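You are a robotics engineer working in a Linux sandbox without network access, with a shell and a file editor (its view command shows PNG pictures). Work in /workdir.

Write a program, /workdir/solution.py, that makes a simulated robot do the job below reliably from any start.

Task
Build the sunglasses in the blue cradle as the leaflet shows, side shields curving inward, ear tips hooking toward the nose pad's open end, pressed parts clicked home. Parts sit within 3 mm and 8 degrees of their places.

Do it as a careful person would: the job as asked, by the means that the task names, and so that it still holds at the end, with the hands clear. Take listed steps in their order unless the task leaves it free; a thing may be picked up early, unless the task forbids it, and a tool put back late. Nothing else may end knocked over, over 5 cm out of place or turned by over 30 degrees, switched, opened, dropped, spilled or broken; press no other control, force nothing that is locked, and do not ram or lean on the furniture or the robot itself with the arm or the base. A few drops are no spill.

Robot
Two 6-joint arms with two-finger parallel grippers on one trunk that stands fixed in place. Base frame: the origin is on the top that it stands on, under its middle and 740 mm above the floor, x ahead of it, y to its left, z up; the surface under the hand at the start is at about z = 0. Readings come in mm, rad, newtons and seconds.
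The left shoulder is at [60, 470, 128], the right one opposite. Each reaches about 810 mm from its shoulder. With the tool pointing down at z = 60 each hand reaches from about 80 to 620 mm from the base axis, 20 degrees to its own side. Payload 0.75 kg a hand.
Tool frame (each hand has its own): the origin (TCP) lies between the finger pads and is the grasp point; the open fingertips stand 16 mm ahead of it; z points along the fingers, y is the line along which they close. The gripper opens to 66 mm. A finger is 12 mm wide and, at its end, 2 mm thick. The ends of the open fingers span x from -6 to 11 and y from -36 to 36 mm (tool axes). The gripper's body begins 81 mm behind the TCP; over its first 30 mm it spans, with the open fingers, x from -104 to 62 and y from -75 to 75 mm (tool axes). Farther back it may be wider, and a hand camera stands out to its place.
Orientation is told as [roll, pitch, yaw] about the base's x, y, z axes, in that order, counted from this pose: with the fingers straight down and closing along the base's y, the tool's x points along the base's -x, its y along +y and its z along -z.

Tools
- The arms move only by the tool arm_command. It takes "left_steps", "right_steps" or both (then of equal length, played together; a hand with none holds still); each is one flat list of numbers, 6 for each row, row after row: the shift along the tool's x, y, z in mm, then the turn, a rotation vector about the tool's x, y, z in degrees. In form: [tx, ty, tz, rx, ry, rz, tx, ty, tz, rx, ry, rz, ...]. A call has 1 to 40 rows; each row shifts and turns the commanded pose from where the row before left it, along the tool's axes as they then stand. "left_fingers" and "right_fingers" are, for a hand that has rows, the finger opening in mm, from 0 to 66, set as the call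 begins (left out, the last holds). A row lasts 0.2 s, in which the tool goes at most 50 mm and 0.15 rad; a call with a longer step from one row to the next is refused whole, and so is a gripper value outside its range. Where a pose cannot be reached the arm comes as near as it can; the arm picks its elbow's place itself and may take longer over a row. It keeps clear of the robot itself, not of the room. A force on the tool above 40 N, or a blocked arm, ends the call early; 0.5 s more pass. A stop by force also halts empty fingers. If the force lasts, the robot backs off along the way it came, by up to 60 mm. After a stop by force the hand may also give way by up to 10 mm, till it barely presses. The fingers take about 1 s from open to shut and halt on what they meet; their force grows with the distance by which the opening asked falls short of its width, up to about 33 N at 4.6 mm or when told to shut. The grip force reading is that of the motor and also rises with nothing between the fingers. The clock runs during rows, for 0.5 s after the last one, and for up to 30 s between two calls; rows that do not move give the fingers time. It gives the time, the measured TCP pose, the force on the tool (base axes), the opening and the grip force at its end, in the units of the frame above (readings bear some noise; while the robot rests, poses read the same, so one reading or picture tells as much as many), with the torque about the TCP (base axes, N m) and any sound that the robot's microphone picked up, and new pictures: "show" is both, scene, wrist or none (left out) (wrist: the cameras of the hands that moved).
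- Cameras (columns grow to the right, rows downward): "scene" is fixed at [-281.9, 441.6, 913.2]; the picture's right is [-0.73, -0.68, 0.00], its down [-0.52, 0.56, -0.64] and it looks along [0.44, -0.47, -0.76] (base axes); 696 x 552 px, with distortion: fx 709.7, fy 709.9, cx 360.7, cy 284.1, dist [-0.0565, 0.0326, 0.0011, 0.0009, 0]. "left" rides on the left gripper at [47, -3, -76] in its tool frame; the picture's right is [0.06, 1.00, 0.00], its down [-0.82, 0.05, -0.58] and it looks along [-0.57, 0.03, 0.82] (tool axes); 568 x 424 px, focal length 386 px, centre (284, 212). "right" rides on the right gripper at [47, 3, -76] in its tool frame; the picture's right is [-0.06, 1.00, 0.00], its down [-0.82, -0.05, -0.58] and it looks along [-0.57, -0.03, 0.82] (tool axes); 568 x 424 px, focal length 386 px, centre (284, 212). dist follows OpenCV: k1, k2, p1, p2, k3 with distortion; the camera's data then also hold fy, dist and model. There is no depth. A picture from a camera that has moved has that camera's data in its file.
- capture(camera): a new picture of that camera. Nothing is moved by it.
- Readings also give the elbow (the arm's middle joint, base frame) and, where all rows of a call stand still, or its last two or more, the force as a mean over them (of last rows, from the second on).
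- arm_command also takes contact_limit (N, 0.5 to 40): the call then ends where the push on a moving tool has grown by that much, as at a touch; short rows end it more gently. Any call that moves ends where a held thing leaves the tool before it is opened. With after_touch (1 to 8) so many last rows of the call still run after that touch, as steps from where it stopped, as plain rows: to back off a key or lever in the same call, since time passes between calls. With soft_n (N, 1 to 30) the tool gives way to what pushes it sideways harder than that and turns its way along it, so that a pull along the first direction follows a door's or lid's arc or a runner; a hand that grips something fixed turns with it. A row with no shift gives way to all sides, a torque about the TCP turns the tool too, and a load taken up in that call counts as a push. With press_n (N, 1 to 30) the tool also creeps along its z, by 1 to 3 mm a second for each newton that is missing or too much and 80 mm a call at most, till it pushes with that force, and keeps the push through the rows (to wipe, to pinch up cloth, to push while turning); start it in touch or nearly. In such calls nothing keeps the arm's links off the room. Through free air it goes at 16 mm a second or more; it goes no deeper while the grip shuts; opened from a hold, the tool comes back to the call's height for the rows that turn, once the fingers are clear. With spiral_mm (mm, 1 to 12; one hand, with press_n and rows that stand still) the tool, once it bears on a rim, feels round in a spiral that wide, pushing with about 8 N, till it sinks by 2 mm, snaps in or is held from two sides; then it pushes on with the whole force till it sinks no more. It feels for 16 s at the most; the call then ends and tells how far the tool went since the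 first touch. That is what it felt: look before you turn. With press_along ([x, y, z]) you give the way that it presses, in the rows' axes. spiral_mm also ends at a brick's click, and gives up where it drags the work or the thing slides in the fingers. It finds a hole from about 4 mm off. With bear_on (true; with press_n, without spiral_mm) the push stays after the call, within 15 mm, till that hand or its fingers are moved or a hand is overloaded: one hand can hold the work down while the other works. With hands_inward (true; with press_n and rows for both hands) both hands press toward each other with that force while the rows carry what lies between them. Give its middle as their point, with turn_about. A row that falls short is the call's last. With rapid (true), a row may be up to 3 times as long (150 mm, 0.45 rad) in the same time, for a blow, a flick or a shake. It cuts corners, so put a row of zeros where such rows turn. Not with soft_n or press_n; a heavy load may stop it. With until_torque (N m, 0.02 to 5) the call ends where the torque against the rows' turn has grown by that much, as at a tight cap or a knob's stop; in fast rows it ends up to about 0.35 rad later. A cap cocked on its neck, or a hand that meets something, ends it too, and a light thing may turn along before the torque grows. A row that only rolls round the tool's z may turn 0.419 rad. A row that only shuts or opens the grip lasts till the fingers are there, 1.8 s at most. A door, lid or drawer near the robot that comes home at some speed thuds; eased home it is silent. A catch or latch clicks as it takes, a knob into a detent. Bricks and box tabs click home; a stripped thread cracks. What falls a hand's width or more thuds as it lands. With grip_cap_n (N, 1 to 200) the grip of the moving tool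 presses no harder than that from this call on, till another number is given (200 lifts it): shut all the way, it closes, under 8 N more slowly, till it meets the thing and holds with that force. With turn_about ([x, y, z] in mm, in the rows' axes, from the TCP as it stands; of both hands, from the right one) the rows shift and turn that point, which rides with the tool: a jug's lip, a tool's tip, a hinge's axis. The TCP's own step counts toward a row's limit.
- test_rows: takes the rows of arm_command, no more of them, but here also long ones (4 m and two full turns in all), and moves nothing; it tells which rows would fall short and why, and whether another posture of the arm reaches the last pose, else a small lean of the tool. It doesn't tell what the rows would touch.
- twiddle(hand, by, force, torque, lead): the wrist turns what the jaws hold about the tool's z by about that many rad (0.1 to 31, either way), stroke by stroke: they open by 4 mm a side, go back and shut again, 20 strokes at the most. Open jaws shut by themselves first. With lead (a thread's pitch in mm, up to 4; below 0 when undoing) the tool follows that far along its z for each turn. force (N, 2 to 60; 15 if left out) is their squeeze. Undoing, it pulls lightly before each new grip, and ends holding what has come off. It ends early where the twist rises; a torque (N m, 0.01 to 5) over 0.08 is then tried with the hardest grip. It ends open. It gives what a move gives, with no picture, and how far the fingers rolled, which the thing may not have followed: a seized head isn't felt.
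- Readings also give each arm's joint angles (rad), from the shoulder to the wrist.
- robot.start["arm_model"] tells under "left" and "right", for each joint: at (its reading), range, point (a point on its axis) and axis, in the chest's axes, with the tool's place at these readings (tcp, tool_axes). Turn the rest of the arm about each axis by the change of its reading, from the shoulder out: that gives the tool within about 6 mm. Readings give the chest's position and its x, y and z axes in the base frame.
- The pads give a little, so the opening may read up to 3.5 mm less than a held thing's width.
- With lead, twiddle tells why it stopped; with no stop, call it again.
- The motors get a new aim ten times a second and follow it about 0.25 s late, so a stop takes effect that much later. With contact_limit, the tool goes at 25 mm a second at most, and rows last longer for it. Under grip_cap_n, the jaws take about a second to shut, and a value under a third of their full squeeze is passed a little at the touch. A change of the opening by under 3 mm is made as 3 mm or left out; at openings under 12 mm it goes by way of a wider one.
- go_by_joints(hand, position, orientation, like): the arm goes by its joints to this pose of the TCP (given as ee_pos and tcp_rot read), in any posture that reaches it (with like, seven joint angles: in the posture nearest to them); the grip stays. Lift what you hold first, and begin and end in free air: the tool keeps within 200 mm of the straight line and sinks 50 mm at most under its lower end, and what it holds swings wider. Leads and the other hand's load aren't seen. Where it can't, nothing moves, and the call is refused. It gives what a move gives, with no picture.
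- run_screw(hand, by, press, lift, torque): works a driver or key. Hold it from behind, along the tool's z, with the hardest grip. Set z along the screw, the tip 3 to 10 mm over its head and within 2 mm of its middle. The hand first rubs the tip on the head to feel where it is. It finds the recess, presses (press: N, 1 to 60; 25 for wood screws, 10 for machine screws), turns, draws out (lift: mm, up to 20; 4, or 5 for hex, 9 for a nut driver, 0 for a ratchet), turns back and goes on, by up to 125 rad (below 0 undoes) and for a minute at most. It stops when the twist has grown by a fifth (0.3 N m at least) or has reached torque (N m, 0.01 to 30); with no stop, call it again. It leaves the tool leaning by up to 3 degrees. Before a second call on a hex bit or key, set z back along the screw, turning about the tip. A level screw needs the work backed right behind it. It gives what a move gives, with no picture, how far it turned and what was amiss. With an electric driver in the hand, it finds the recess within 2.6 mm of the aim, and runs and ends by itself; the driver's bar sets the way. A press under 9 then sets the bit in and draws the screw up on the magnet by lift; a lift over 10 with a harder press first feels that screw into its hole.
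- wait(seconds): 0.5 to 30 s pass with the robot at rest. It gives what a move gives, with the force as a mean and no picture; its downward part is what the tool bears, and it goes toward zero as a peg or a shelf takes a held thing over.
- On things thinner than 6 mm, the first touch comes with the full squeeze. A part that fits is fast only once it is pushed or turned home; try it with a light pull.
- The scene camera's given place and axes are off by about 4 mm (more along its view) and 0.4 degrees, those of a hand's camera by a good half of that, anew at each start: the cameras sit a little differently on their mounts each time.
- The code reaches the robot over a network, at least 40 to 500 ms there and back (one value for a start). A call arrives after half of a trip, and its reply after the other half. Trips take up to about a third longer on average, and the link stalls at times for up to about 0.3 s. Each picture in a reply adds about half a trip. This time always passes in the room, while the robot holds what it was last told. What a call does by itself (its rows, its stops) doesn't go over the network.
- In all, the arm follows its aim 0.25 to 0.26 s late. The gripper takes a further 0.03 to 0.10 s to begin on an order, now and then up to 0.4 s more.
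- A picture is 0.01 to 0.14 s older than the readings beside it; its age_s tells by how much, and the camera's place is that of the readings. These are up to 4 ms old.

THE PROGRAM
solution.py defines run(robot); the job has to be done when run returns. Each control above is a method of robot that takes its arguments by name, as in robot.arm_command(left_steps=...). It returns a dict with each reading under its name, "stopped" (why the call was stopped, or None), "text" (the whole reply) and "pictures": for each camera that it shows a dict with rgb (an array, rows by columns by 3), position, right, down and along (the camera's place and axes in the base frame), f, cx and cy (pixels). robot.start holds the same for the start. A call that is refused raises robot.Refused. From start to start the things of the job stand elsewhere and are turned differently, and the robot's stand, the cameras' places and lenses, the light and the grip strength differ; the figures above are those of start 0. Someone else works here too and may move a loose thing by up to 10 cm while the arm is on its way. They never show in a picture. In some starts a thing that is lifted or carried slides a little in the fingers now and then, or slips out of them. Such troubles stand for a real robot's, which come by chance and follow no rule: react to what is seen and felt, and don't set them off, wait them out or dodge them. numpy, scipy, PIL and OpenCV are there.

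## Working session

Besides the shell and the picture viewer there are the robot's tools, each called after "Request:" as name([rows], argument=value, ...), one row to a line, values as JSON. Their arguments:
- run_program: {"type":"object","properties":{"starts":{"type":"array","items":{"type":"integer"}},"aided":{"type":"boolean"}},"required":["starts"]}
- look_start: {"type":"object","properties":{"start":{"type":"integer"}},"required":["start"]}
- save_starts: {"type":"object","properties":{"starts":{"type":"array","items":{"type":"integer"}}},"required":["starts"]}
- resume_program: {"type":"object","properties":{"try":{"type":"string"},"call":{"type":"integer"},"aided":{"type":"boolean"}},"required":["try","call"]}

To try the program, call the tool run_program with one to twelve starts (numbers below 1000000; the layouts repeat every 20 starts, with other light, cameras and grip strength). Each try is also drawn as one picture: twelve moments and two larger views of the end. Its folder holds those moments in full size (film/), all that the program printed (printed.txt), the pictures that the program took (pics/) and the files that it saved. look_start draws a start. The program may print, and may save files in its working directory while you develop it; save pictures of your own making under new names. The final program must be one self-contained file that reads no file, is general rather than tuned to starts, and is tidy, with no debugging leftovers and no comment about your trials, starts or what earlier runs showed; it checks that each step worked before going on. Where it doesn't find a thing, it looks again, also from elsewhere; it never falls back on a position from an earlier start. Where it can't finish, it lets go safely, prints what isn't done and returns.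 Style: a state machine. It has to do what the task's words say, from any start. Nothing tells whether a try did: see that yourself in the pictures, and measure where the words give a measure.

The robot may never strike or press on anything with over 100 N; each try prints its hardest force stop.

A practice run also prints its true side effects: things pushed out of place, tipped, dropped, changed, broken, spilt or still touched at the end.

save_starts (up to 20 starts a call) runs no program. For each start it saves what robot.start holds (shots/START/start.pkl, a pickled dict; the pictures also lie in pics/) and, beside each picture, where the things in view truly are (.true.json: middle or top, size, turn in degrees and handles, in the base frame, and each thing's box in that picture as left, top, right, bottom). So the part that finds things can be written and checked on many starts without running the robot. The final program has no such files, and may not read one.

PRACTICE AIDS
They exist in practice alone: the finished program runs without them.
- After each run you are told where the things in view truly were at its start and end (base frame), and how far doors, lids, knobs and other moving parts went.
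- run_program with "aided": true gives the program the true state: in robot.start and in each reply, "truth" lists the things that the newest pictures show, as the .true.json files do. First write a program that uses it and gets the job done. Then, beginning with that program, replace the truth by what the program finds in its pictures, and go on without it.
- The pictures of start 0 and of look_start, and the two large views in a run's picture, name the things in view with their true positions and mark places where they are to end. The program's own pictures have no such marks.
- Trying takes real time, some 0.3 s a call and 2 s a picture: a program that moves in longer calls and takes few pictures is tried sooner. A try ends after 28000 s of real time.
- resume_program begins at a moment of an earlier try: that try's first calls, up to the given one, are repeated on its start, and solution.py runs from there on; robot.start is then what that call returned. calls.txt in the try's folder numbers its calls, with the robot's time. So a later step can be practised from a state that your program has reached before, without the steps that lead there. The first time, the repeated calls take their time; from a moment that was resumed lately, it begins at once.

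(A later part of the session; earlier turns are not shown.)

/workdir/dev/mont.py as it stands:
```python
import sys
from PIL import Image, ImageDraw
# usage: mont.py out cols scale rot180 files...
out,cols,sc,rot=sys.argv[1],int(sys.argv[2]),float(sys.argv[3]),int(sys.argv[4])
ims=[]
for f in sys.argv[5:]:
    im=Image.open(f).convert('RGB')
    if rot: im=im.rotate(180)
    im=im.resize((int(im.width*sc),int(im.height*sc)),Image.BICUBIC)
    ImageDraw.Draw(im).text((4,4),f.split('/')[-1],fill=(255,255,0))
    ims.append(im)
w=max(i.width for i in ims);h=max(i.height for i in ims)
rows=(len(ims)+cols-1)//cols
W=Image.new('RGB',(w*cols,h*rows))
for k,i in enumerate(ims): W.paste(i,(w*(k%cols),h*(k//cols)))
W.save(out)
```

Request:
run_program(starts=[0], aided=true)

```text
start 0: the program ran to its end; ended at 424 s after 335 calls; force stops 1, the hardest at 43 N; side effects: none; picture: runs/018_start0/film.png
truly, at the start (base frame, mm): black side shield middle [132.0, 35.0, 20.0], turned 50.0 degrees; black side shield middle [261.0, 64.0, 20.0], turned 47.0 degrees; brown lens middle [120.0, 100.0, 23.0], turned -90.0 degrees; red temple arm middle [230.0, -163.0, 59.0], turned -90.0 degrees; yellow ear tip middle [222.0, 175.0, 39.0], turned -90.0 degrees; brown lens middle [120.0, -160.0, 23.0], turned -90.0 degrees; blue temple arm middle [230.0, 107.0, 59.0], turned -90.0 degrees; green ear tip middle [222.0, -235.0, 39.0], turned -90.0 degrees; orange nose pad middle [265.0, 193.0, 14.0], turned -91.0 degrees; white frame front middle [195.0, -30.0, 24.0], turned -90.0 degrees; sunglasses board middle [175.0, -30.0, 17.0], turned -90.0 degrees; sunglasses leaflet middle [514.0, -69.0, 133.0], turned -79.0 degrees
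truly, at the end (base frame, mm): black side shield middle [180.0, 17.0, 41.0], turned 124.0 degrees; black side shield middle [260.0, 61.0, 20.0], turned 46.0 degrees; brown lens middle [120.0, 98.0, 23.0], turned -90.0 degrees; red temple arm middle [178.0, 20.0, 71.0], turned -54.0 degrees; yellow ear tip middle [222.0, 173.0, 39.0], turned -90.0 degrees; brown lens middle [119.0, -162.0, 23.0], turned -90.0 degrees; blue temple arm middle [230.0, 103.0, 59.0], turned -90.0 degrees; green ear tip middle [220.0, -237.0, 39.0], turned -90.0 degrees; orange nose pad middle [212.0, -37.0, 31.0], turned -53.0 degrees; white frame front middle [213.0, -36.0, 24.0], turned -54.0 degrees; sunglasses board middle [174.0, -32.0, 17.0], turned -90.0 degrees; sunglasses leaflet middle [514.0, -69.0, 133.0], turned -79.0 degrees
err [-0.86  0.02 80.52] lag [-0.87  1.88 -3.4 ] F [ 0.9 -2.5  5.2] gap 0.0 [] 
   step err [-0.46 -0.   83.21] lag [-0.9   1.89 -3.7 ] F [ 1.3 -2.   5. ] gap 0.0 [] 
   step err [ 0.11 -0.13 86.6 ] lag [-0.63  1.79 -3.3 ] F [ 1.7 -2.6  5.4] gap 0.0 [] 
   step err [ 0.5  -0.41 89.08] lag [-0.18  1.53 -3.8 ] F [ 1.3 -2.3  5.5] gap 0.0 [] 
   step err [ 0.51  0.12 92.89] lag [ 0.08  1.82 -3.  ] F [ 0.1 -2.5  5.8] gap 0.0 [] 
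   step err [-0.32  0.12 95.42] lag [-0.47  1.78 -3.5 ] F [ 0.1 -1.4  7.7] gap 0.0 [] 
   step err [-1.33  1.06 95.89] lag [-1.53  2.54 -6.1 ] F [ 0.3  0.1 10.5] gap 0.0 [] 
   step err [-1.72  1.54 96.23] lag [-1.93  2.84 -8.8 ] F [ 1.7 -2.1 12.7] gap 0.0 [] 
   step err [-2.88  2.76 96.74] lag [ -2.93   3.64 -11.4 ] F [ 1.5 -3.3 15.9] gap 0.0 [] 
   step err [-3.5   3.56 96.71] lag [ -3.43   4.14 -14.5 ] F [ 1.9 -0.6 19.6] gap 0.0 [] 
   step err [-3.92  4.2  96.87] lag [ -3.73   4.54 -17.4 ] F [ 0.2  0.1 21.7] gap 0.0 [] 
   step err [-4.83  5.01 96.94] lag [ -4.53   5.04 -20.4 ] F [ 1.5 -0.2 24.2] gap 0.0 [] 
   step err [-5.54  7.87 97.49] lag [ -5.13   7.14 -23.  ] F [ 1.4 -1.1 22.9] gap 0.0 [] 
   step err [-4.55 10.3  97.28] lag [ -4.03   9.14 -26.3 ] F [-1.7  6.3 25.8] gap 0.0 [] 
   step err [-5.07 12.26 97.48] lag [ -4.43  10.54 -29.2 ] F [-0.4  5.6 30.1] gap 0.0 [] 
   step err [-5.6  14.06 97.35] lag [ -4.83  12.04 -32.4 ] F [-1.5  6.3 33.6] gap 0.0 [] 
   step err [-6.03 15.79 97.13] lag [ -5.13  13.34 -35.7 ] F [-0.3  4.2 39. ] gap 0.0 [] 
look o033_in False 0.51 play [ 0.03  0.14 -0.09  0.02  0.05  0.08] board [191.92 -29.93] frame [ 0.64 -0.41]
  fit yellow search [0.11 0.07 1.65 0.12 0.02 0.  ] change [ 0.17 -0.02  0.86 -0.25 -0.03  0.07] in frame [10.08 49.85  7.75 -4.63  0.61  0.49] agree 0.22 filled 0.00
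relax        t=407.7 tip [15.39 48.8  53.42] lag [-1.03  1.79 -7.14] F [-1.2  5.2  9.4] gap 0.0 gf 25.0  ['stops so far: 1, the hardest at 43 N']
open         t=409.6 tip [24.51 51.04 54.58] lag [-10.23  -0.41  -8.34] F [ 1.9  4.4 11.2] gap 27.7 gf 0.1  ['stops so far: 1, the hardest at 43 N']
look o034_left True 0.59 play [ 0.11  0.07 -0.18 -0.23  0.04  0.14] board [192.14 -30.81] frame [ 0.74 -0.17]
  fit yellow search [-0.03  0.01 -0.07 -0.11 -0.02  0.01] change [ 0.41  0.03 -0.51 -0.46  0.19 -0.57] in frame [10.19 49.63  7.24 -5.09  0.76  0.13] agree 0.30 filled 0.63
   truth {'name': 'yellow ear tip', 'centre': [222.0, 173.0, 39.0], 'size': [9.0, 30.0, 48.0], 'yaw': -90.0, 'tilt': 0, 'foot_top_z': [15.0, 63.0]}
```

```bash
cd /workdir; sed 's/  */ /g; s/\[ /[/g; s/ play .*board/ board/' runs/018_start0/printed.txt | head -112 | cut -c1-200;  python3 dev/mont.py /tmp/m.jpg 4 0.4 0 runs/018_start0/o00[3-9]*.jpg runs/018_start0/o01[0-8]*.jpg
```

```text
jgo t=2.9 tip [166.84 -89.84 246.56] lag [0.82 -0.3 2.71] F [9.8 14.7 6.7] gap 65.9 gf 0.1 
fingers True
True 0.9708222811671088
jgo t=5.9 tip [-68.45 -50.69 127.33] lag [-1.81 1.1 2.63] F [3.7 13.1 1.7] gap 65.9 gf 0.0 
look o001_cal True 0.91 board [187.84 -24.65] frame [0.11 0.11]
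jgo t=10.2 tip [67.78 -374.1 216.81] lag [0.71 -1.62 3.52] F [7.5 2.4 3.9] gap 65.9 gf 0.1 
jgo t=14.4 tip [-18.95 117.5 245.04] lag [-0.08 -2.6 4.11] F [-8. 12.6 -6.5] gap 65.9 gf 0.1 
fingers True
True 0.8975609756097561
jgo t=16.9 tip [-68.66 50.48 129.59] lag [-1.56 -0.42 0.35] F [-0.5 1.7 3. ] gap 65.9 gf 0.1 
look o002_cal True 0.88 board [191.28 -26.75] frame [0.18 -0.01]
jgo t=21.6 tip [73.29 424.35 219.81] lag [-1.86 1.96 0.08] F [8.8 -3.7 4.6] gap 65.9 gf 0.0 
jgo t=24.6 tip [76.55 226.89 139.34] lag [2.04 -3.71 2.16] F [-5.5 8.7 -1.6] gap 26.1 gf 0.0 
jgo t=26.2 tip [80.38 220.69 74.94] lag [-1.53 2.27 -3.64] F [1.1 -1.9 5.9] gap 26.1 gf 0.1 
look o003_nose True 1.0 board [189.5 -28.31] frame [0.18 -0.01]
 fit nose search [0.55 0.62 0.01 0.29 0.06 -0.3 ] change [0.44 1.47 -0.01 0.05 -0.28 2.75] in frame [78.94 224.33 8.43 0.05 -0.28 1.76] agree 0.13 filled 0.99
look o004_nose True 1.0 board [189.2 -28.78] frame [0.19 -0.01]
 fit nose search [0.49 -0.79 -0.04 0.04 0.01 -3.13] change [0.44 -0.7 -0.15 -0.41 -0.84 -2.72] in frame [79.39 223.64 8.28 -0.34 -1.13 -0.97] agree 0.34 filled 0.99
True
shut t=53.3 tip [79.29 223.92 8.24] lag [-2.14 0.47 0.1 ] F [3.1 -4.4 1.2] gap 10.1 gf 5.9 
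look o005_shut True 0.93 board [189.3 -28.92] frame [0.19 -0.01]
 fit nose search [0.29 -0.18 0.94 0.6 -0.79 0.02] change [0.05 -0.93 0.86 4.94 -0.6 3.1 ] in frame [79.21 222.38 7.4 -5.32 -1.94 -4. ] agree 0.33 filled 0.87
 creep [0.61 -0.54 10.18] lag [-1.54 -0.03 4.3 ] F [4.8 -4.4 -4.7]
 creep [2.01 -2.72 8.4 ] lag [-0.24 -2.13 6.6 ] F [3.1 -5.4 -6. ]
 creep [2.81 -3.8 6.81] lag [1.96 -5.16 9.1 ] F [-0.6 1.2 -7.8]
 creep [0.03 -0.43 1.79] lag [1.37 -4.71 8. ] F [-1.1 1.5 -7. ]
lift t=60.6 tip [80.88 222.97 41.3 ] lag [-0.55 -3.29 8.14] F [0.4 0.4 -8. ] gap 10.1 gf 5.9 
look o006_lift True 1.0 board [189.38 -28.89] frame [0.19 -0.01]
 fit nose search [-0.03 -0.04 0.71 0.09 -3.05 -0.45] change [0.54 -0.61 -0.81 1.8 -4.42 1.24] in frame [80.68 220.13 41.6 -6.15 -5.41 -5.45] agree 0.28 filled 0.87
jgo t=66.9 tip [8.18 2.47 65.99] lag [-0.7 0.02 -1.14] F [1.4 -4. 4.4] gap 10.1 gf 5.6 
over t=68.0 tip [8.04 2.03 50.09] lag [-1.29 0.47 -1.37] F [0.4 -4.7 5.5] gap 10.1 gf 5.6 
look o007_over True 0.92 board [190.08 -29.39] frame [0.7 0.7]
 fit nose search [-0.26 0.07 0.35 0.35 -0.6 0.01] change [0.19 0.01 -0.43 0.22 0.21 0.32] in frame [7.89 -1.05 49.35 -0.28 -0.8 -0.57] agree 0.26 filled 0.87
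look o008_near True 0.93 board [190.25 -29.54] frame [0.64 0.75]
 fit nose search [-0.06 -0.01 -0.1 0.17 -0.1 -0.21] change [-0.09 0.45 -0.23 -0.3 -1.1 -1.52] in frame [8.31 0.88 35.2 0.59 -1.3 1.27] agree 0.45 filled 0.96
True
 step err [0.94 -0.06 -6.84] lag [-3.29 -3.09 1.01] F [-4. 14.9 2. ] gap 12.1 [] 
 step err [0.84 0.63 -5.73] lag [-2.91 -2.42 0.61] F [-4.4 15.9 0.9] gap 12.1 [] 
 step err [0.69 1.79 -5.08] lag [-2.6 -1. -0.29] F [1.1 -2.2 5.3] gap 12.1 [] 
 step err [0.5 2.01 -3.57] lag [-2.45 0.1 -0.29] F [2.3 -7.4 6.5] gap 12.1 [] 
 step err [0.52 1.62 -2.98] lag [-2.2 0.7 -1.19] F [5.5 -17. 10.4] gap 12.1 [] 
 step err [0.53 1.65 -2.86] lag [-2.2 0.7 -4.09] F [4.7 -13.5 13.6] gap 12.1 [] 
 step err [0.52 1.75 -2.86] lag [-2.2 0.8 -7.09] F [2. -3.8 13.1] gap 12.1 [] 
 step err [0.42 2.1 -2.73] lag [-2.3 1.1 -9.99] F [2.9 -10.1 18.3] gap 12.1 [] 
 step err [0.42 2.25 -2.61] lag [-2.3 1.2 -12.89] F [2.2 -6.3 19.9] gap 12.1 [] 
 step err [0.52 2.69 -2.39] lag [-2.2 1.6 -15.69] F [1.2 -2.5 24. ] gap 12.1 [] 
 step err [0.52 2.81 -2.38] lag [-2.2 1.7 -18.69] F [1.8 -1.4 27.8] gap 12.1 [] 
 step err [0.52 2.91 -2.28] lag [-2.2 1.8 -21.59] F [-3. 9.8 28.1] gap 12.1 [] 
 step err [0.5 3.07 -2.24] lag [-2.2 1.9 -24.59] F [1.8 -1.2 32.6] gap 12.1 [] 
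look o009_in True 0.9 board [189.89 -29.65] frame [0.55 0.74]
 fit nose search [0. -0.09 -0.45 0.8 -0.03 -0.35] change [-0.2 0.58 0.07 -1.66 -0.54 -2.24] in frame [7.63 -1.35 25.55 1.34 -1.94 3.06] agree 0.55 filled 0.99
relax t=94.5 tip [7.49 0.05 25.49] lag [-0.66 0.4 -5.32] F [0.8 -5.2 13.5] gap 12.1 gf 11.8 
open t=96.1 tip [8. 0.22 25.98] lag [-1.16 0.2 -5.82] F [-0.3 -0.1 10.7] gap 21.4 gf 0.0 
look o010_left True 0.88 board [190.68 -29.25] frame [0.54 1.04]
 fit nose search [0.08 1.31 0.7 -1.02 0.08 -0.29] change [-0.32 1.18 1.7 -2.47 0.11 0.24] in frame [7.2 -0.53 27.23 -1.13 -1.9 3.29] agree 0.92 filled 1.00
 truth {'name': 'orange nose pad', 'centre': [194.0, -30.0, 31.0], 'size': [22.0, 30.0, 11.0], 'yaw': -86.0, 'tilt': 0, 'foot_top_z': [25.0, 36.0]}
jgo t=112.6 tip [74.32 424.18 219.53] lag [-0.51 3.29 0.41] F [7.8 -3.5 6.6] gap 21.8 gf 0.1 
jgo t=117.2 tip [32.17 -140.71 173.56] lag [1.69 4.69 -0.68] F [-3. -6.9 -1.3] gap 28.1 gf 0.2 
jgo t=118.8 tip [34.43 -135.81 108.21] lag [-0.31 -0.14 -5.36] F [0. 0. 4.2] gap 28.1 gf 0.0 
look o011_red True 0.91 board [192.98 -28.4 ] frame [0.39 1.01]
 fit red search [0.15 -0.13 0.05 -1.62 -0.11 -0.61] change [0.3 2.08 -0.01 -0.26 -0.2 0.8 ] in frame [34.47 -134.05 8.86 -0.26 -0.19 0.61] agree 0.86 filled 1.00
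look o012_red True 0.96 board [193.23 -28.43] frame [0.27 1.01]
 fit red search [-0.32 -0.33 0.04 -0.29 0.11 -0.29] change [-0.14 -1.16 -0.03 -0.86 0.06 -2.6 ] in frame [34.53 -135.19 8.83 -1.11 -0.15 -1.96] agree 0.84 filled 1.00
True
shut t=144.0 tip [33.46 -134.21 39.95] lag [0.08 -1.11 -1.3 ] F [3.7 4.7 0.1] gap 10.9 gf 33.0 
look o013_shut True 0.97 board [193.29 -28.42] frame [0.19 1.03]
 fit red search [0.31 0.48 -0.33 0.26 -0.55 -0.02] change [1.72 0.82 -0.82 0. 1.21 0.64] in frame [34.06 -137.93 9.26 -2.32 -0.18 -2.53] agree 0.60 filled 1.00
 creep [-0.02 0.91 29.79] lag [-0.02 -0.21 2.5 ] F [1.3 1.6 -8.4]
 creep [0.89 1.47 26.58] lag [0.68 0.39 3.3 ] F [2.9 4.6 -8.9]
 creep [1.31 1.84 23.48] lag [0.98 0.79 4.2 ] F [2.9 3.7 -9.9]
 creep [1.09 1.63 19.18] lag [1.56 1.97 3.9 ] F [1.5 1.7 -7.8]
 creep [0.55 0.18 15.25] lag [1.67 1.79 4. ] F [0.4 1.1 -7. ]
 creep [1.03 0.45 12.06] lag [2.07 2.09 4.8 ] F [1. 0.3 -7.9]
 creep [1.44 0.88 8.15] lag [2.37 2.59 4.9 ] F [1. 1.3 -7.7]
 creep [0.91 -0. 4.03] lag [1.77 1.79 4.8 ] F [0.4 1. -7.3]
lift t=155.8 tip [32.53 -134.03 90.63] lag [2.11 1.55 5.02] F [0.1 2. -7.7] gap 10.9 gf 32.6 
look o014_lift True 0.87 board [192.9 -28.42] frame [0.18 1.02]
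 fit red search [-0.12 0.15 -0.42 0.2 -1.35 -0.21] change [-1.28 0.13 0.03 0.15 -1.74 -0.49] in frame [33.04 -134.6 60.74 -0.99 0.31 -0.94] agree 0.70 filled 1.00
jgo t=160.6 tip [3.21 68.23 104.16] lag [0.71 -1.26 -8.73] F [-0.2 0. 3.9] gap 10.9 gf 32.9 
over t=161.7 tip [3.64 66.69 79.85] lag [1.02 -1.08 -8.18] F [0. 0.5 4.6] gap 10.9 gf 33.5 
look o015_over True 0.92 board [192.21 -28.17] frame [0.21 0.84]
 fit red search [0.52 -0.04 0.04 0.04 0.32 0.03] change [0.31 0.06 -0.06 -0.05 0.51 -0.18] in frame [2.18 65.25 48.36 -0.2 0.09 0.06] agree 0.74 filled 1.00
look o016_near True 0.95 board [192.35 -27.92] frame [0.21 0.8 ]
 fit red search [0.08 -0.02 -0.02 0. -0.05 -0.01] change [-0.06 0.01 -0.11 -0.01 0.17 -0.13] in frame [4.57 65.36 33.32 -0.65 0.13 0.1 ] agree 0.69 filled 1.00
True
 step err [0.12 0.55 -8.72] lag [-1.93 0.89 -2.72] F [1.9 6.8 2.8] gap 10.9 [] 
 step err [0.09 0.36 -8.23] lag [-1.87 1.06 -3.72] F [1.4 3.6 3.5] gap 10.9 [] 
 step err [0.04 0.06 -8.12] lag [-1.83 0.94 -5.12] F [0.6 1.6 3.3] gap 10.9 [] 
 step err [-0.2 -0.07 -7.32] lag [-2.01 0.97 -5.82] F [1.5 3. 3.5] gap 10.9 [] 
 step err [0.05 -0.05 -5.52] lag [-1.81 1.04 -5.52] F [1.6 2.7 3.5] gap 10.9 [] 
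 step err [0.02 -0.35 -3.82] lag [-1.78 0.71 -6.82] F [0. -0.6 4.4] gap 10.9 [] 
 step err [0. -0.35 -1.82] lag [-1.77 0.44 -7.82] F [-0.1 -1.4 6.2] gap 10.9 [] 
 step err [-0.15 -0.92 -1.7 ] lag [-1.87 -0.24 -10.72] F [-1.2 -3.3 9. ] gap 10.9 [] 
 step err [-0.4 -2.95 -0.89] lag [-1.95 -2.3 -12.92] F [1.9 6.7 13.6] gap 10.9 [] 
 step err [-0.25 -4. -0.88] lag [-1.65 -3.1 -15.92] F [0.6 -1.5 14.1] gap 10.9 [] 
 step err [-0.18 -5.05 -0.79] lag [-1.55 -4. -18.82] F [-0.8 -2.1 15.5] gap 10.9 [] 
 step err [-0.24 -6.85 0.29] lag [-1.45 -5.4 -20.72] F [-0.4 1.3 18. ] gap 10.9 ['heard: snap'] 
look o017_in True 0.79 board [192.37 -27.88] frame [0.22 0.88]
 fit red search [0.12 -0.05 -0.52 0.18 1.84 -0.1 ] change [0.24 -0.01 -0.45 -0.13 9.18 -0.05] in frame [4.21 66.99 20.25 -7.89 -0.81 -0.42] agree 0.68 filled 1.00
relax t=192.3 tip [3.58 73.74 50.04] lag [-0.09 -1.34 -4.32] F [3.5 12.2 6.3] gap 10.9 gf 32.8 
open t=194.0 tip [3.36 72.99 49.23] lag [0.11 -0.64 -3.52] F [2.5 6. 2.1] gap 27.7 gf 0.0 
look o018_left True 0.95 board [192.04 -27.76] frame [0.25 0.06]
 fit red search [0.22 -0.84 -3.2 3.81 1.05 -0.24] change [-0.08 -2.48 -0.9 6.65 1.18 -0.7 ] in frame [3.93 65.24 19.7 -1.23 0.3 -1. ] agree 0.86 filled 0.98
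 truth {'name': 'red temple arm', 'centre': [199.0, 35.0, 71.0], 'size': [5.0, 12.0, 101.0], 'yaw': -89.0, 'tilt': 0, 'foot_top_z': [20.0, 121.0]}
jgo t=210.1 tip [65.03 -373.57 220.28] lag [0.52 1.29 -0.03] F [8.3 1.9 3.3] gap 27.7 gf 0.1 
jgo t=214.4 tip [-60.3 70.72 143.4 ] lag [-0.6 -2.84 5.61] F [-1.7 12.9 -2.3] gap 26.1 gf 0.2 
jgo t=215.9 tip [-58.75 68.08 77.02] lag [-2.1 -0.48 1.81] F [0.3 -2.5 4.9] gap 26.1 gf 0.0 
look o019_shield True 0.79 board [191.84 -27.81] frame [0.69 -0.08]
 fit shield search [0.55 0.01 0. 0.09 -0.3 -0.06] change [0.11 0.17 0.01 0.12 0.17 -0.17] in frame [-61.37 67.92 8.8 -0.15 0.22 138.81] agree 0.93 filled 1.00
look o020_shield True 0.85 board [191.97 -27.69] frame [0.7 -0.22]
 fit shield search [0.07 0.22 0. -0.1 -0.09 0.3 ] change [0.04 0.39 0.01 -0.08 -0.06 0.31] in frame [-61.6 67.85 8.78 -0.11 0.09 139.07] agree 0.94 filled 1.00
True
```

View /tmp/m.jpg

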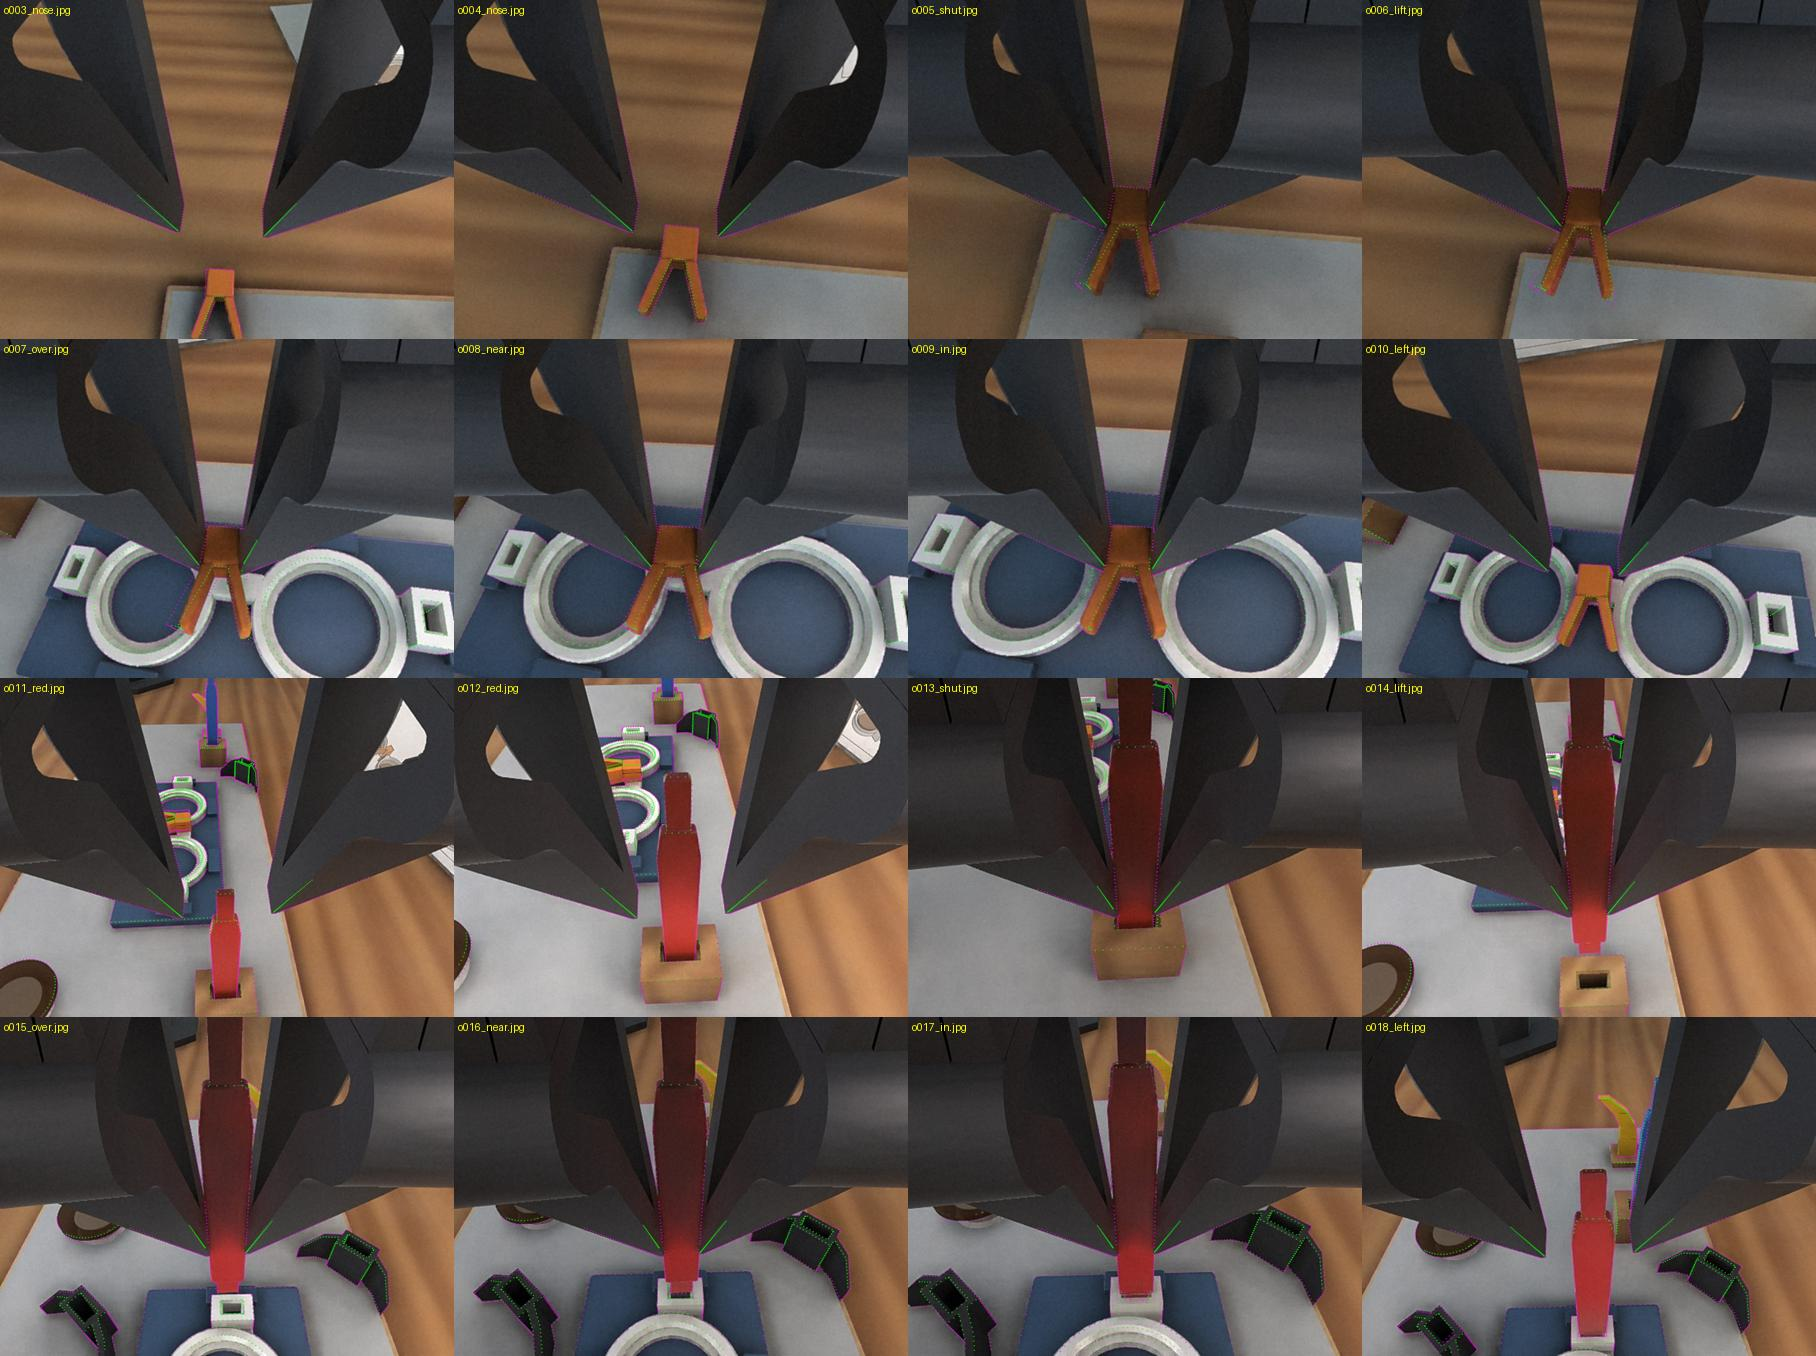

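```bash
cd /workdir; sed 's/  */ /g; s/\[ /[/g; s/ play .*board/ board/' runs/018_start0/printed.txt | sed -n 113,200p | cut -c1-200 | awk '!/step/ || NR%3==0';  python3 dev/mont.py /tmp/m.jpg 4 0.4 0 runs/018_start0/o019*.jpg runs/018_start0/o02*.jpg runs/018_start0/o030*
```

```text
shut t=228.2 tip [-61.68 67.67 17.34] lag [-1.97 -0.06 2.06] F [-0.1 -4.2 5.2] gap 10.1 gf 33.5 
look o021_shut True 0.73 board [191.89 -27.69] frame [0.69 -0.23]
 fit shield search [0.07 0.16 -0.05 0.34 1.15 -0.22] change [0.26 -0.13 -0.35 0.16 0.33 0.06] in frame [-61.72 68.12 8.99 0.28 0.23 139.08] agree 0.79 filled 1.00
 creep [-0.03 -0.23 9.99] lag [-1.97 -0.26 6.06] F [-0.1 -3.8 0. ]
 creep [0.47 -3.22 9.54] lag [-1.57 -3.06 9.76] F [-0.1 1.4 -3.2]
 creep [-0.37 -3.74 6.55] lag [-2.12 -5.87 10.86] F [-0.9 7. -4.2]
 creep [-1.13 -0.22 0.73] lag [-3.1 -5.28 8.89] F [-1.7 8.6 -3.8]
lift t=235.7 tip [-61.83 67.75 43.5 ] lag [-1.62 -4.62 17.08] F [0.3 0.3 -6.7] gap 10.1 gf 32.8 
look o022_lift True 0.72 board [191.95 -27.62] frame [0.71 -0.29]
 fit shield search [0.04 -0.01 0.02 0.02 0.01 0.02] change [-0.12 0.02 0.37 -0.05 -0.35 -0.07] in frame [-62.48 67.67 35.72 1.34 -2.03 138.9 ] agree 0.89 filled 1.00
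jgo t=240.9 tip [4.43 67.45 163.61] lag [-0. -1.27 1.01] F [-1.4 4.2 1.9] gap 10.1 gf 33.1 
over t=242.1 tip [4.56 63.75 150.84] lag [-0.34 0.78 -0.28] F [1.2 -3. 6.1] gap 10.1 gf 33.3 
look o023_over True 0.88 board [192.06 -27.56] frame [0.67 -0.28]
 fit shield search [-0. -0. 0.1 0.03 -0.17 0.03] change [0.06 -0.02 -0.07 -0.05 0.2 0. ] in frame [3.82 63.64 142.5 -0.37 0.17 178.61] agree 0.92 filled 0.99
look o024_near True 0.88 board [192.19 -27.56] frame [0.62 -0.27]
 fit shield search [-0.14 0.02 -0.01 0.02 -0.22 0.03] change [0.06 -0. -0.08 0.1 0.01 -0.07] in frame [4.04 66.49 127.2 0.19 0.03 -179.03] agree 0.93 filled 0.98
True
 step err [0.29 -0.19 -90.79] lag [-1.62 -0.28 0.71] F [1.6 -4.6 4.8] gap 10.1 [] 
 step err [0.15 0.25 -85.75] lag [-1.45 -0.42 -0.29] F [1.1 -1.4 4.9] gap 10.1 [] 
 step err [0.24 0.09 -77.55] lag [-1.34 -0.25 -1.09] F [1.2 -2.7 5.1] gap 10.1 [] 
 step err [0.23 0.48 -68.26] lag [-0.83 -0.02 -0.79] F [0.4 -2.7 5.1] gap 10.1 [] 
 step err [0.55 -0.17 -58.5 ] lag [0.01 -0.05 0.01] F [0.5 -3.1 5.2] gap 10.1 [] 
 step err [0.37 0.56 -50.91] lag [0.4 0.91 -1.39] F [0.1 -1.6 5.6] gap 10.1 [] 
 step err [-0.09 -0.15 -41.53] lag [0.08 0.06 -0.99] F [0.5 -2.4 5.1] gap 10.1 [] 
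 step err [-0.24 0.62 -32.64] lag [-0.15 0.65 -1.09] F [0.3 -2.2 5.8] gap 10.1 [] 
 step err [-0.04 -0.53 -23.38] lag [-0.18 -0.07 -0.79] F [0.6 -3.6 5.8] gap 10.1 [] 
 step err [-0.19 0.25 -16.19] lag [-0.64 0.59 -2.59] F [0. -2.6 5.1] gap 10.1 [] 
 step err [-0.07 -0.29 -7.63] lag [-0.72 0.15 -2.99] F [0.9 -2.5 4.9] gap 10.1 [] 
 step err [0.41 -0.22 0.07] lag [-0.18 0.14 -4.29] F [-0.9 2.4 9.9] gap 10.1 [] 
 step err [-0.16 2.05 0.37] lag [-0.48 2.04 -13.09] F [-0.9 1.1 22. ] gap 10.1 [] 
look o025_in True 0.94 board [190.16 -28.99] frame [1.29 -0.66]
 fit shield search [-0.03 0.14 -0.08 0.3 -0.46 -0.01] change [0.02 0.04 -0.21 -0.83 0.52 0.11] in frame [5.08 65.65 29.25 0.19 -0.82 -178.4 ] agree 0.83 filled 0.93
relax t=292.8 tip [5.55 65.71 37.65] lag [-0.02 0.37 -3.4 ] F [-0.9 2.7 8.4] gap 10.1 gf 33.0 
open t=294.7 tip [6.54 66.57 36.07] lag [-1.02 -0.43 -1.8 ] F [0.3 -2.8 4.1] gap 26.1 gf 0.1 
look o026_left True 0.9 board [190.96 -28.66] frame [1.09 -0.56]
 fit shield search [0.12 -0.12 -0.11 0.04 0.13 -0.09] change [0.3 -0.21 0.11 -0.4 0.07 -0.14] in frame [4.76 65.78 29.36 0.29 -0.19 -178.34] agree 0.75 filled 0.98
 truth {'name': 'black side shield', 'centre': [200.0, 30.0, 41.0], 'size': [18.0, 49.0, 22.0], 'yaw': 90.0, 'tilt': 0, 'foot_top_z': [30.0, 52.0]}
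 truth {'name': 'black side shield', 'centre': [260.0, 62.0, 20.0], 'size': [18.0, 49.0, 22.0], 'yaw': 46.0, 'tilt': 0, 'foot_top_z': [9.0, 31.0]}
jgo t=312.6 tip [33.67 204.54 148.16] lag [-0.66 1.58 4.74] F [6.2 -12.2 2.6] gap 28.9 gf 0.1 
jgo t=314.2 tip [33.58 205.61 86.33] lag [-0.4 0.14 -3.66] F [0.9 -2.3 5.5] gap 28.9 gf 0.0 
look o027_yellow True 0.75 board [191.33 -29.2 ] frame [0.8 -0.53]
 fit yellow search [-0.06 0.19 -0. 0.27 0.17 0.51] change [-0.43 -0.03 -0.16 -0.22 1. 0.69] in frame [32.29 205.74 14.54 -0.22 1. 1.1 ] agree 0.98 filled 1.00
look o028_yellow True 0.8 board [191.5 -29.58] frame [0.77 -0.52]
 fit yellow search [-0.35 0.15 0. -0.6 -1.04 -1.3 ] change [0.59 -0.49 -0.04 0.36 -6.67 -0.2 ] in frame [32.94 205.24 14.49 0.2 -5.67 0.9 ] agree 0.92 filled 1.00
False
shut t=323.7 tip [37.3 201.32 55.01] lag [0.6 0.4 0. ] F [0.1 3.3 -0.4] gap 0.0 gf 26.0 ['stops so far: 1, the hardest at 43 N']
look o029_shut True 0.67 board [191.6 -29.73] frame [0.77 -0.5 ]
 fit yellow search [-0.85 1.58 -0.2 -0.4 1.07 -1.65] change [-0.58 4.69 1.48 5.33 0.89 0.17] in frame [33.49 205.54 14.05 1.08 -0.45 0.4 ] agree 0.85 filled 1.00
 creep [1.42 -1.9 16.1 ] lag [2. -1.4 4.2] F [-0.9 3.6 -3.6]
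 creep [1.32 -1.55 13.87] lag [2.96 -2.43 6. ] F [-1.5 3.6 -5.6]
 creep [0.49 -0.27 9.96] lag [3.16 -2.29 6.1 ] F [-2.3 3.1 -6.7]
 creep [0.22 0.11 8.54] lag [2.86 -1.89 8.7 ] F [-1.8 1.9 -6.3]
 creep [0.13 0.09 5.92] lag [2.76 -1.89 10.1 ] F [0.2 0.1 -8.1]
 creep [-0.4 1.11 2.33] lag [2.26 -0.89 10.05] F [0.1 -0.7 -7.7]
lift t=332.9 tip [38.17 199.85 95. ] lag [1.71 -0.49 9.02] F [-0.6 -0.6 -8.4] gap 0.0 gf 25.6 ['stops so far: 1, the hardest at 43 N']
look o030_lift True 0.7 board [191.85 -29.84] frame [0.76 -0.5 ]
 fit yellow search [4.99 -0.15 3.24 0.68 5.98 0.51] change [2.5 -0.47 1.41 1.4 9.52 0.06] in frame [31.84 214.24 54.4 11.44 2.25 -0.16] agree 0.12 filled 0.30
jgo t=337.8 tip [9.91 60.58 203.14] lag [-1.26 -0.99 -3.79] F [0.8 -2.7 6. ] gap 0.0 gf 25.4 ['stops so far: 1, the hardest at 43 N']
over t=339.0 tip [7.49 59.12 183.17] lag [-0.17 -0.36 -2.59] F [0.9 -1.7 4.8] gap 0.0 gf 25.6 ['stops so far: 1, the hardest at 43 N']
look o031_over True 0.89 board [191.91 -29.99] frame [0.67 -0.46]
 fit yellow search [-0.08 -0.05 0.85 0.51 -3.61 -0.03] change [-0.05 -0.11 0.84 0.83 -4.79 -0.07] in frame [2.27 61.12 138.16 -4.96 1.28 -0.23] agree 0.20 filled 0.00
look o032_near True 0.9 board [191.92 -29.93] frame [0.64 -0.41]
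 fit yellow search [0.03 -0.02 0.21 0.56 -0.69 -0.04] change [0.04 -0.02 0.39 2.06 -0.48 -0.12] in frame [1.56 65.34 127.25 0.1 2.23 0.05] agree 0.18 filled 0.00
```

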